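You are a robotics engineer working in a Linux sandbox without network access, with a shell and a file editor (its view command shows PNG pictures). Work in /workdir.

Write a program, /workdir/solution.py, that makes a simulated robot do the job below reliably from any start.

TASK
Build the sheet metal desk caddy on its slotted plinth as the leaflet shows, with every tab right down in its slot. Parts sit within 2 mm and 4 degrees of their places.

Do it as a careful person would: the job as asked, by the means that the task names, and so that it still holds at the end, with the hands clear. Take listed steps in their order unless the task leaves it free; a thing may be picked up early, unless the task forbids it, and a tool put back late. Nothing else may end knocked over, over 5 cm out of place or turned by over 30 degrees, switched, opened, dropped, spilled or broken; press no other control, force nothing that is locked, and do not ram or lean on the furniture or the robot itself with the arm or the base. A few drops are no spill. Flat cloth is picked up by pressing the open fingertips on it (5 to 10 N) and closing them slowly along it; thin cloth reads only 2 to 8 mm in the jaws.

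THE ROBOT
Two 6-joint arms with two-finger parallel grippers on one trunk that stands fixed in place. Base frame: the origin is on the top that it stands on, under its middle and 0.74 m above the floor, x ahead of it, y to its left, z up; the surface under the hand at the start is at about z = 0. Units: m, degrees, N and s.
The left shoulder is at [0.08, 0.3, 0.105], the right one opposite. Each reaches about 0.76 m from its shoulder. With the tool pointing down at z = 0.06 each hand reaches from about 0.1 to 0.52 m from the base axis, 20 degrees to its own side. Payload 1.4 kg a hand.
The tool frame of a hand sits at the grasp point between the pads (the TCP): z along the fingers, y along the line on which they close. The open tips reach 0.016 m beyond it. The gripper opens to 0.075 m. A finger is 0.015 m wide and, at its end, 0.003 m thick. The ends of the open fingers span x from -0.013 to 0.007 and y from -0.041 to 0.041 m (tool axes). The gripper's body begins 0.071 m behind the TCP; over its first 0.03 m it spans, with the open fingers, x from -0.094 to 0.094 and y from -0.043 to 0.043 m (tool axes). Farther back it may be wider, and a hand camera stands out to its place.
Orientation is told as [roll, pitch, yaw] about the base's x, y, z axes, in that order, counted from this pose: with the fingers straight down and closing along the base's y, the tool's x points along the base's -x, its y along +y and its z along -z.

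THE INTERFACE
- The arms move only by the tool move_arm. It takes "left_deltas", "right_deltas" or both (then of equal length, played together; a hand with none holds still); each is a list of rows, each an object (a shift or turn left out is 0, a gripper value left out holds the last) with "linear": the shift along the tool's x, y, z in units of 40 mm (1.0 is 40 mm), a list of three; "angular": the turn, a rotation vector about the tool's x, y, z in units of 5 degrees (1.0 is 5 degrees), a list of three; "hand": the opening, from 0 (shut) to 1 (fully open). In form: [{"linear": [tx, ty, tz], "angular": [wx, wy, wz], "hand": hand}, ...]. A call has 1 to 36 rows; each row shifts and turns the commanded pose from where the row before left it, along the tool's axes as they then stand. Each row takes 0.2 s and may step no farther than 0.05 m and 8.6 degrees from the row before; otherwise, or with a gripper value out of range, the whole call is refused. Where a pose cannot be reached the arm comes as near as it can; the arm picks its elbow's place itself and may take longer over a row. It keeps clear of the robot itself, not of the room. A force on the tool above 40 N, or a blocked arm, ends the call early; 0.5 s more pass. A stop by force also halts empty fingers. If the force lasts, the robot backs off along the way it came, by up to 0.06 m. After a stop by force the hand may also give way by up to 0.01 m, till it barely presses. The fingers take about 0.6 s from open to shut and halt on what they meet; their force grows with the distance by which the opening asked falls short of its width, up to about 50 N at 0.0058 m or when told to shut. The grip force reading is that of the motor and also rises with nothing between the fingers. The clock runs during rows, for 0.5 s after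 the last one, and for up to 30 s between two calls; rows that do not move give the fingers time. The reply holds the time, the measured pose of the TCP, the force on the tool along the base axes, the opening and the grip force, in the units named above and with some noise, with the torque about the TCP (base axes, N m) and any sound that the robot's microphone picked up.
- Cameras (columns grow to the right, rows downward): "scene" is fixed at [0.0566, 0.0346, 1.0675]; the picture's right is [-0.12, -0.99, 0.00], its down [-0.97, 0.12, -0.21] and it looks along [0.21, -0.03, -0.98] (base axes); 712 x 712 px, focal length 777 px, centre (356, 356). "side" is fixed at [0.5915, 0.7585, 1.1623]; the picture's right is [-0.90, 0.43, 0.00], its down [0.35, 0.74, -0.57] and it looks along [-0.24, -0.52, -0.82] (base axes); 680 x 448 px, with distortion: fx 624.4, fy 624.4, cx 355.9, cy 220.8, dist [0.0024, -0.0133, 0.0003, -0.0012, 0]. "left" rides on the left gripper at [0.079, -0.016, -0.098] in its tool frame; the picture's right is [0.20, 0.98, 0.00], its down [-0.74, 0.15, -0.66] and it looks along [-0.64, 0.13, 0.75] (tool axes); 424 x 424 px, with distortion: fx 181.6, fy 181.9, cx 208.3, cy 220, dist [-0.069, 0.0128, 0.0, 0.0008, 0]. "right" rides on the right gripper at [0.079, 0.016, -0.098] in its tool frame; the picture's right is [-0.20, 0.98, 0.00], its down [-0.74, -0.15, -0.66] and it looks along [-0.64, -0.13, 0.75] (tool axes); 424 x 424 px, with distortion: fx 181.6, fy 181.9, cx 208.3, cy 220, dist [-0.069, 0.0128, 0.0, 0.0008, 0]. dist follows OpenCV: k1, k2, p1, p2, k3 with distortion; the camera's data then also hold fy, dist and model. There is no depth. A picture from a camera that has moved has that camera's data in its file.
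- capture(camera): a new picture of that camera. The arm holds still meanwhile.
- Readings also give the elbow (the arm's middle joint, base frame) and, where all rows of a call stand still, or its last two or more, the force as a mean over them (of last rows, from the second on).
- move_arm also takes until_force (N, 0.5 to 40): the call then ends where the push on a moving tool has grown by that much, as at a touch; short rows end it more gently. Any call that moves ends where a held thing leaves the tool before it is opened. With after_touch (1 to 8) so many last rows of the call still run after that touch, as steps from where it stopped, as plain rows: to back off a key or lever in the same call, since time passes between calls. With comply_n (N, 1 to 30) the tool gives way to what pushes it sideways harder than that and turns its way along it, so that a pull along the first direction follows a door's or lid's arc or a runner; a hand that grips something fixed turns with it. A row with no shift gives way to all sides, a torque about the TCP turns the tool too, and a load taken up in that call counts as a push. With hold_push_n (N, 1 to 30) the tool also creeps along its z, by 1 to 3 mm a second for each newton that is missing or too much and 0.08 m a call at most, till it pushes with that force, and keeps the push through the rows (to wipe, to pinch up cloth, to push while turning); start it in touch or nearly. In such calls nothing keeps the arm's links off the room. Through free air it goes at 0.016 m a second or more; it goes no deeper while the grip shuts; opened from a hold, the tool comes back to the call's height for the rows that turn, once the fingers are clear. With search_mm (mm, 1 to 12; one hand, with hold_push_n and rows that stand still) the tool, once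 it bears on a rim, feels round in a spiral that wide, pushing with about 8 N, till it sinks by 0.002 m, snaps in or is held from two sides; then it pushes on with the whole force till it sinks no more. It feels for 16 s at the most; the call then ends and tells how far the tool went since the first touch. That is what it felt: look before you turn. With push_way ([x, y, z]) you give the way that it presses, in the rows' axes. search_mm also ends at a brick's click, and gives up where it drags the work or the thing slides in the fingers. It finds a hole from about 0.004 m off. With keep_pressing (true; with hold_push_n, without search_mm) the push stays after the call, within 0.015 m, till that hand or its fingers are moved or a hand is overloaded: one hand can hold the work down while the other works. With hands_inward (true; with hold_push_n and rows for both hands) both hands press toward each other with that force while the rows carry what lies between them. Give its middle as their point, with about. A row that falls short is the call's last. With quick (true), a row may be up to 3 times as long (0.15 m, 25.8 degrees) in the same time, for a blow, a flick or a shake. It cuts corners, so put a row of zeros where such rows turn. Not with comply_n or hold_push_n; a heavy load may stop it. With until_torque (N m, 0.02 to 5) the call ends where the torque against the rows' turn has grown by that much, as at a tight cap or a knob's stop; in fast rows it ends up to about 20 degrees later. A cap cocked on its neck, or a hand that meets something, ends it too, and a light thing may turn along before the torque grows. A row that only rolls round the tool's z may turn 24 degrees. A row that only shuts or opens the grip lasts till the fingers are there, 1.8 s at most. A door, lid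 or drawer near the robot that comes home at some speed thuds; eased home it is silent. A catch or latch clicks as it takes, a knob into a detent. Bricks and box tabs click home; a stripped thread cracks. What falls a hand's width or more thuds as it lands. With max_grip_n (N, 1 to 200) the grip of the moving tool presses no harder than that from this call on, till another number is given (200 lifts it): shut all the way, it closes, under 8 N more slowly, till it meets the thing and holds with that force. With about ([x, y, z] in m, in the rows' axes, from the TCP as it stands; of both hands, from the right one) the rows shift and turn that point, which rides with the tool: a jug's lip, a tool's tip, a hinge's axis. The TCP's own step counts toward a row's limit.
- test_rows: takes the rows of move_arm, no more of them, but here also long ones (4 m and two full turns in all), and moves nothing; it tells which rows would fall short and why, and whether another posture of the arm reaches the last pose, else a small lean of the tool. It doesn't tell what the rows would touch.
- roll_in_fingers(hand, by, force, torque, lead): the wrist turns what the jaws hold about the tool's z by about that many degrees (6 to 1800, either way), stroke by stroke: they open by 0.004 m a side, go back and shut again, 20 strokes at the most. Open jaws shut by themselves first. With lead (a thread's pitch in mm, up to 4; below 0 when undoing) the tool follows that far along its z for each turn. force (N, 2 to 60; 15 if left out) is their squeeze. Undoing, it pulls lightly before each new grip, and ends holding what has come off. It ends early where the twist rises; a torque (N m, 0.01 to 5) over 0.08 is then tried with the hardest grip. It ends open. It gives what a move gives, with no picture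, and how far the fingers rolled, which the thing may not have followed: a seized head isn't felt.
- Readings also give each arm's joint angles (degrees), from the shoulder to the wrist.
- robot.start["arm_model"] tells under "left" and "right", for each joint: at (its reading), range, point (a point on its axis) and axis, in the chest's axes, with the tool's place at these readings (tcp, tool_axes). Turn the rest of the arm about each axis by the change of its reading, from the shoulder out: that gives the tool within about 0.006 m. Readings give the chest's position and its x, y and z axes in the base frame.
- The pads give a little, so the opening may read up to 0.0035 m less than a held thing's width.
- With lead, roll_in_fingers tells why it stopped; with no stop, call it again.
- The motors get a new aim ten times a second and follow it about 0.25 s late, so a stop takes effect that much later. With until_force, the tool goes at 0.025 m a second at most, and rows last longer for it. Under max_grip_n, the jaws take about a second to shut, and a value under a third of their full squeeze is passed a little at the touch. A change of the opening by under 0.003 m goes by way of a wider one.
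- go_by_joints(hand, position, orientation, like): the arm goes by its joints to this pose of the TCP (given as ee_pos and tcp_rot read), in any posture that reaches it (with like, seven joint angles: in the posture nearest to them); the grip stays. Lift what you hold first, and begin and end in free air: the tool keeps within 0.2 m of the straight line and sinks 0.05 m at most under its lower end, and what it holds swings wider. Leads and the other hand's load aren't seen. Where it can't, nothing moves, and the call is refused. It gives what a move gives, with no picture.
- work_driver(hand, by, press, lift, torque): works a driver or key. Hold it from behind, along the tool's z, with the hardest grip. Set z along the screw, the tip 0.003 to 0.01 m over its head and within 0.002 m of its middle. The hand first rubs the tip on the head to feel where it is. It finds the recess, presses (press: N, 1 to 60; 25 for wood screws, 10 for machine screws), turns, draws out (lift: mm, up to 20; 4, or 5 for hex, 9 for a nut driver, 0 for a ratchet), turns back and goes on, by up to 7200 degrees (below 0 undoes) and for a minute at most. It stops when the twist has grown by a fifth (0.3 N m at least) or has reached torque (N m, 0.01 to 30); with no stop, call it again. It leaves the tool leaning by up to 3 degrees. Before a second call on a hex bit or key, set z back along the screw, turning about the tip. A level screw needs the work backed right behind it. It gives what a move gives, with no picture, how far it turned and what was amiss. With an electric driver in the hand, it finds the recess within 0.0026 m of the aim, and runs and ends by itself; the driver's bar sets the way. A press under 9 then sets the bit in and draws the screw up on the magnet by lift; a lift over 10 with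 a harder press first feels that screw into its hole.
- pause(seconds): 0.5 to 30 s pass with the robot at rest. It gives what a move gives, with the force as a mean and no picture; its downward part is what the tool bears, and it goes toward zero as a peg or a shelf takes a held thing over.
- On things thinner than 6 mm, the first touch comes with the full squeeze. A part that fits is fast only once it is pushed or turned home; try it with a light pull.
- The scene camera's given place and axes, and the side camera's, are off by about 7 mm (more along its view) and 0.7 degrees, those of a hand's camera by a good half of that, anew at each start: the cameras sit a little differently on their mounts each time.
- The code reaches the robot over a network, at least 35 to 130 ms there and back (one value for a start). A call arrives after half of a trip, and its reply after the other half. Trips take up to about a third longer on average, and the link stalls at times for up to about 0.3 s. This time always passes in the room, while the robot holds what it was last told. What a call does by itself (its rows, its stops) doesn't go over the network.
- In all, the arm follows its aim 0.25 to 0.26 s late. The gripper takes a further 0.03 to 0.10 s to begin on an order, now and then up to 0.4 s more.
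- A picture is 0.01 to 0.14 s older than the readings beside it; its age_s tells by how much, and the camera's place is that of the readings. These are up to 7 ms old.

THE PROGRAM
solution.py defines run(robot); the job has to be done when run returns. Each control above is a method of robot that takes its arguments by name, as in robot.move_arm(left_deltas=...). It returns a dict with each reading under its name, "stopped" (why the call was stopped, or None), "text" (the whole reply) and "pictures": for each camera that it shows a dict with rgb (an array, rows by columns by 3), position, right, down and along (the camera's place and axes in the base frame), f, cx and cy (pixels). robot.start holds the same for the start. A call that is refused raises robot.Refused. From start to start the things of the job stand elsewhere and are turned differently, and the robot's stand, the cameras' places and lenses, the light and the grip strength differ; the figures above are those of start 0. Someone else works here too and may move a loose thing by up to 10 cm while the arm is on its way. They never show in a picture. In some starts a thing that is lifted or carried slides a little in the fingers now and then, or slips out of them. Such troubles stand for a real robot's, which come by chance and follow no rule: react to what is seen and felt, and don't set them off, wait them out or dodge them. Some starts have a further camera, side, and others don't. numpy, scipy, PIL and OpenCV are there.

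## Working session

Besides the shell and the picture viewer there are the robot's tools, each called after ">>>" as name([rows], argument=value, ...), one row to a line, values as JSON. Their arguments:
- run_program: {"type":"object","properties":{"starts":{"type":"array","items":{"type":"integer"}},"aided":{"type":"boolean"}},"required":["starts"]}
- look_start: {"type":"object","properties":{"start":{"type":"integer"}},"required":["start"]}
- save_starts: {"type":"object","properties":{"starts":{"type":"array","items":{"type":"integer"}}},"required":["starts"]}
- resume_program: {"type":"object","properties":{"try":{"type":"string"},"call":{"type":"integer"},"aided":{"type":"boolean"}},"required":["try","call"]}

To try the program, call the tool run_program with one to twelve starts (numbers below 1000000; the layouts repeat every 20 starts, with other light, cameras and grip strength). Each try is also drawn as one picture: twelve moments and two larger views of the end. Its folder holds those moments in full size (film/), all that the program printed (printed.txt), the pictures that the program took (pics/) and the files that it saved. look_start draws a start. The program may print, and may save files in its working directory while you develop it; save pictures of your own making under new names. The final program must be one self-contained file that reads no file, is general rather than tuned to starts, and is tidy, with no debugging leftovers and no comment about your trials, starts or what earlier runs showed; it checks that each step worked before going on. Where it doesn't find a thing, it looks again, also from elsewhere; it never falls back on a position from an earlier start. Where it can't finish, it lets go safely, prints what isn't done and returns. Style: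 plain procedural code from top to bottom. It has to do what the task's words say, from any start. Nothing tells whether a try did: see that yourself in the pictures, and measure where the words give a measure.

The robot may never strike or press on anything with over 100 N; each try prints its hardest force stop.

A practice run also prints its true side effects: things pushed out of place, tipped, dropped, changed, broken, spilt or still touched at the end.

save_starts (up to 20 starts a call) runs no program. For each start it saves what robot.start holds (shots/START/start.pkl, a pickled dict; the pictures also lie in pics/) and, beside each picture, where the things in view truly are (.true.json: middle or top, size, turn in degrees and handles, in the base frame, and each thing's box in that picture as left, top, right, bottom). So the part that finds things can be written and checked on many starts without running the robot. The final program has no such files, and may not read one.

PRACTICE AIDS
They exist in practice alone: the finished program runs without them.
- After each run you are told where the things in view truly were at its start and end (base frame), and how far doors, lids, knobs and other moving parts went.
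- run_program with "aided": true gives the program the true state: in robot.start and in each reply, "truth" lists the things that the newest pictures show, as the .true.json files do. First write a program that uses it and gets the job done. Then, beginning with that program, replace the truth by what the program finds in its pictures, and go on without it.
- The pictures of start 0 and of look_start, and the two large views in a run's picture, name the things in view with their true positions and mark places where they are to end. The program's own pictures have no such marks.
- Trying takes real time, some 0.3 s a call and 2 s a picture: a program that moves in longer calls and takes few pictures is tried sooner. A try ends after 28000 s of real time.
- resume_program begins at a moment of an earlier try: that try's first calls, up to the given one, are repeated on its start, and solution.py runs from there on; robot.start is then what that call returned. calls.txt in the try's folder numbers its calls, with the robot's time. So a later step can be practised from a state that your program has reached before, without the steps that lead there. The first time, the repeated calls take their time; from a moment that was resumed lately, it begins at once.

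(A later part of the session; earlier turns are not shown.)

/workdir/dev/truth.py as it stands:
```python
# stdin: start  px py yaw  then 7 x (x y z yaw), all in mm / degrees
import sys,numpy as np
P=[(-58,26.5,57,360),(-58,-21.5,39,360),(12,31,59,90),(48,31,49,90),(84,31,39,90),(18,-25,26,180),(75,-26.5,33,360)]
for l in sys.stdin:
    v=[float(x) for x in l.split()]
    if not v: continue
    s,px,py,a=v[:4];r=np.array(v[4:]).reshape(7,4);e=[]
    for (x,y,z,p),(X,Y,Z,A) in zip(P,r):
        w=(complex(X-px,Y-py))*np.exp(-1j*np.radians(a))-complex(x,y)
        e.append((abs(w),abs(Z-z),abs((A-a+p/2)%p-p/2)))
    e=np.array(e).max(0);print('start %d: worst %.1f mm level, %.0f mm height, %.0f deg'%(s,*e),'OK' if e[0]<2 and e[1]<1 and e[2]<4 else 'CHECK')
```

```bash
cd /workdir; python dev/truth.py <<'E'
99 336 87 -119  387 125 57 -119  345 148 39 -119  358 62 59 151  341 30 49 -29  323 -2 39 61  305 83 26 61  277 34 33 -119
100 247 19 -28  208 69 57 -28  186 27 39 -27  272 41 59 -117  304 24 49 152  336 8 39 62  252 -12 26 -28  302 -39 33 -28
101 388 -57 80  352 -109 57 80  399 -118 39 80  360 -39 59 -10  366 -4 49 -10  373 31 39 80  416 -43 26 80  428 12 33 79
102 284 -51 40  222 -68 57 40  253 -104 39 40  273 -19 59 -50  301 4 49 -140  328 27 39 -141  313 -58 26 -140  358 -23 33 40
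103 329 -158 -11  276 -121 57 -10  268 -168 39 -10  346 -130 59 -10  381 -136 49 80  417 -143 39 80  342 -186 26 -11  397 -197 33 -11
104 325 -37 -89  350 21 57 -89  303 20 39 -88  357 -49 59 90  358 -85 49 -89  358 -120 39 92  301 -56 26 -89  301 -113 33 -89
105 175 -106 -179  234 -131 57 -179  233 -84 39 -179  164 -137 59 -180  128 -137 49 90  92 -138 39 90  157 -81 26 180  100 -81 33 -180
106 276 -24 -60  270 39 57 -60  228 16 39 -60  309 -19 59 119  327 -50 49 30  344 -82 39 -150  263 -52 26 120  290 -102 33 -60
111 260 15 -26  219 64 57 -26  198 20 39 -26  284 38 59 65  316 22 49 -117  349 6 39 154  265 -16 26 154  316 -41 33 -26
114 211 -128 90  185 -186 57 90  233 -186 39 90  180 -116 59 -91  181 -80 49 -1  181 -44 39 180  236 -110 26 -90  238 -53 33 89
125 175 -106 -179  234 -132 57 -179  233 -84 39 -179  164 -137 59 -179  128 -137 49 91  92 -138 39 1  157 -81 26 -180  100 -80 33 -179
137 246 -135 95  225 -195 57 95  273 -191 39 95  214 -126 59 94  211 -90 49 -85  208 -54 39 -175  269 -115 26 95  266 -58 33 96
E
cat runs/03[23]_start*/printed.txt | sed 's/^The [a-z ]*: //' | sort | uniq -c; for k in "slid in" "slipped" "didn't find" "stand as\|show where"; do echo "$k: $(grep -l "$k" runs/03[23]_start*/printed.txt | wc -l)"; done; cmp solution.py /tmp/final_032.py && echo same
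```

```text
start 99: worst 1.2 mm level, 0 mm height, 0 deg OK
start 100: worst 1.4 mm level, 0 mm height, 1 deg OK
start 101: worst 0.9 mm level, 0 mm height, 1 deg OK
start 102: worst 1.0 mm level, 0 mm height, 1 deg OK
start 103: worst 1.4 mm level, 0 mm height, 1 deg OK
start 104: worst 1.3 mm level, 0 mm height, 1 deg OK
start 105: worst 0.9 mm level, 0 mm height, 1 deg OK
start 106: worst 1.1 mm level, 0 mm height, 1 deg OK
start 111: worst 1.2 mm level, 0 mm height, 1 deg OK
start 114: worst 1.0 mm level, 0 mm height, 1 deg OK
start 125: worst 0.9 mm level, 0 mm height, 1 deg OK
start 137: worst 0.5 mm level, 0 mm height, 1 deg OK
     24 The caddy is built.
      1 it can't be carried on as it is held.
      1 it doesn't show where it was.
      7 it doesn't stand as it did.
     11 it has slid in the fingers.
      2 it slipped out of the fingers.
      8 its tabs didn't find their slots.
      1 no grasp got at it, so it needs a push and a new look.
      1 the fingers didn't get hold of it.
      1 there is no room for the hand.
slid in: 8
slipped: 2
didn't find: 5
stand as\|show where: 7
same
```

View /workdir/v/a.png

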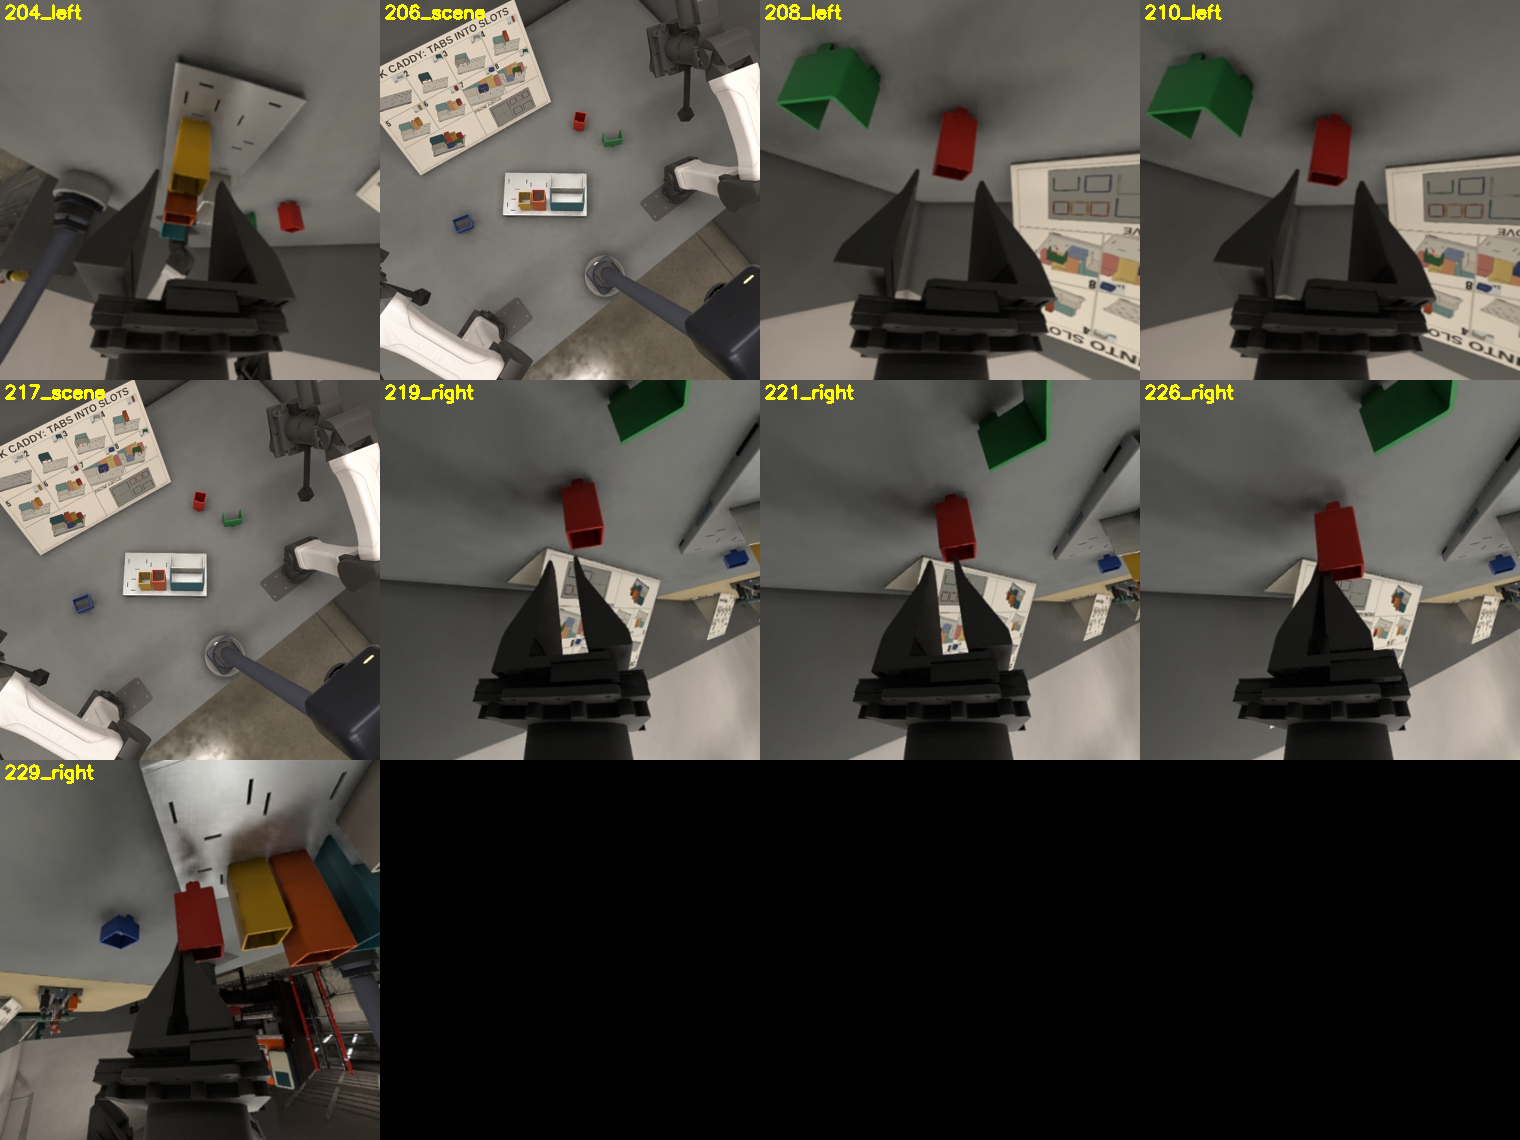

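View /workdir/runs/033_start105/film.png

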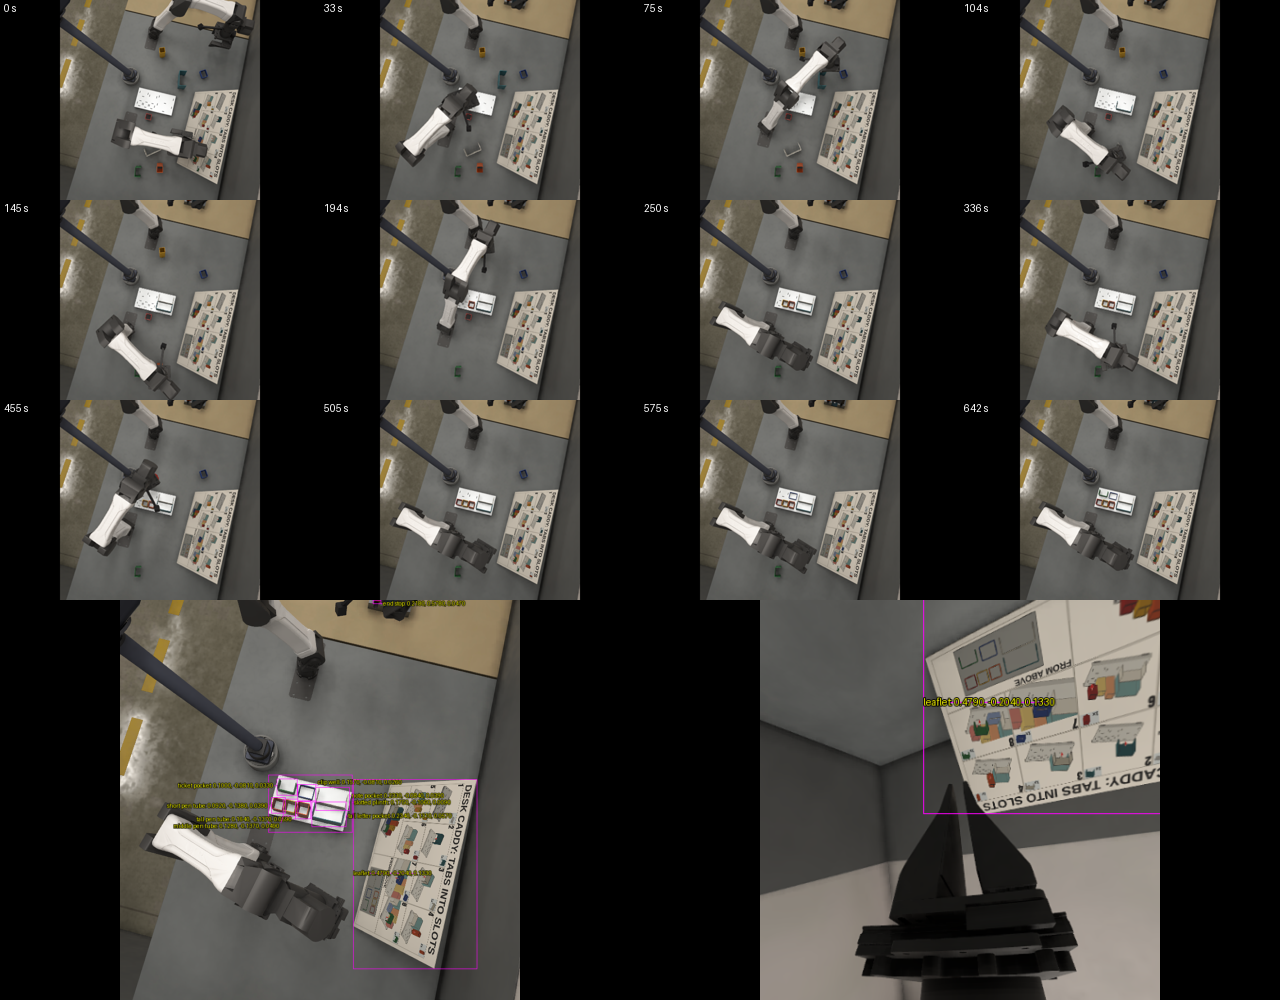

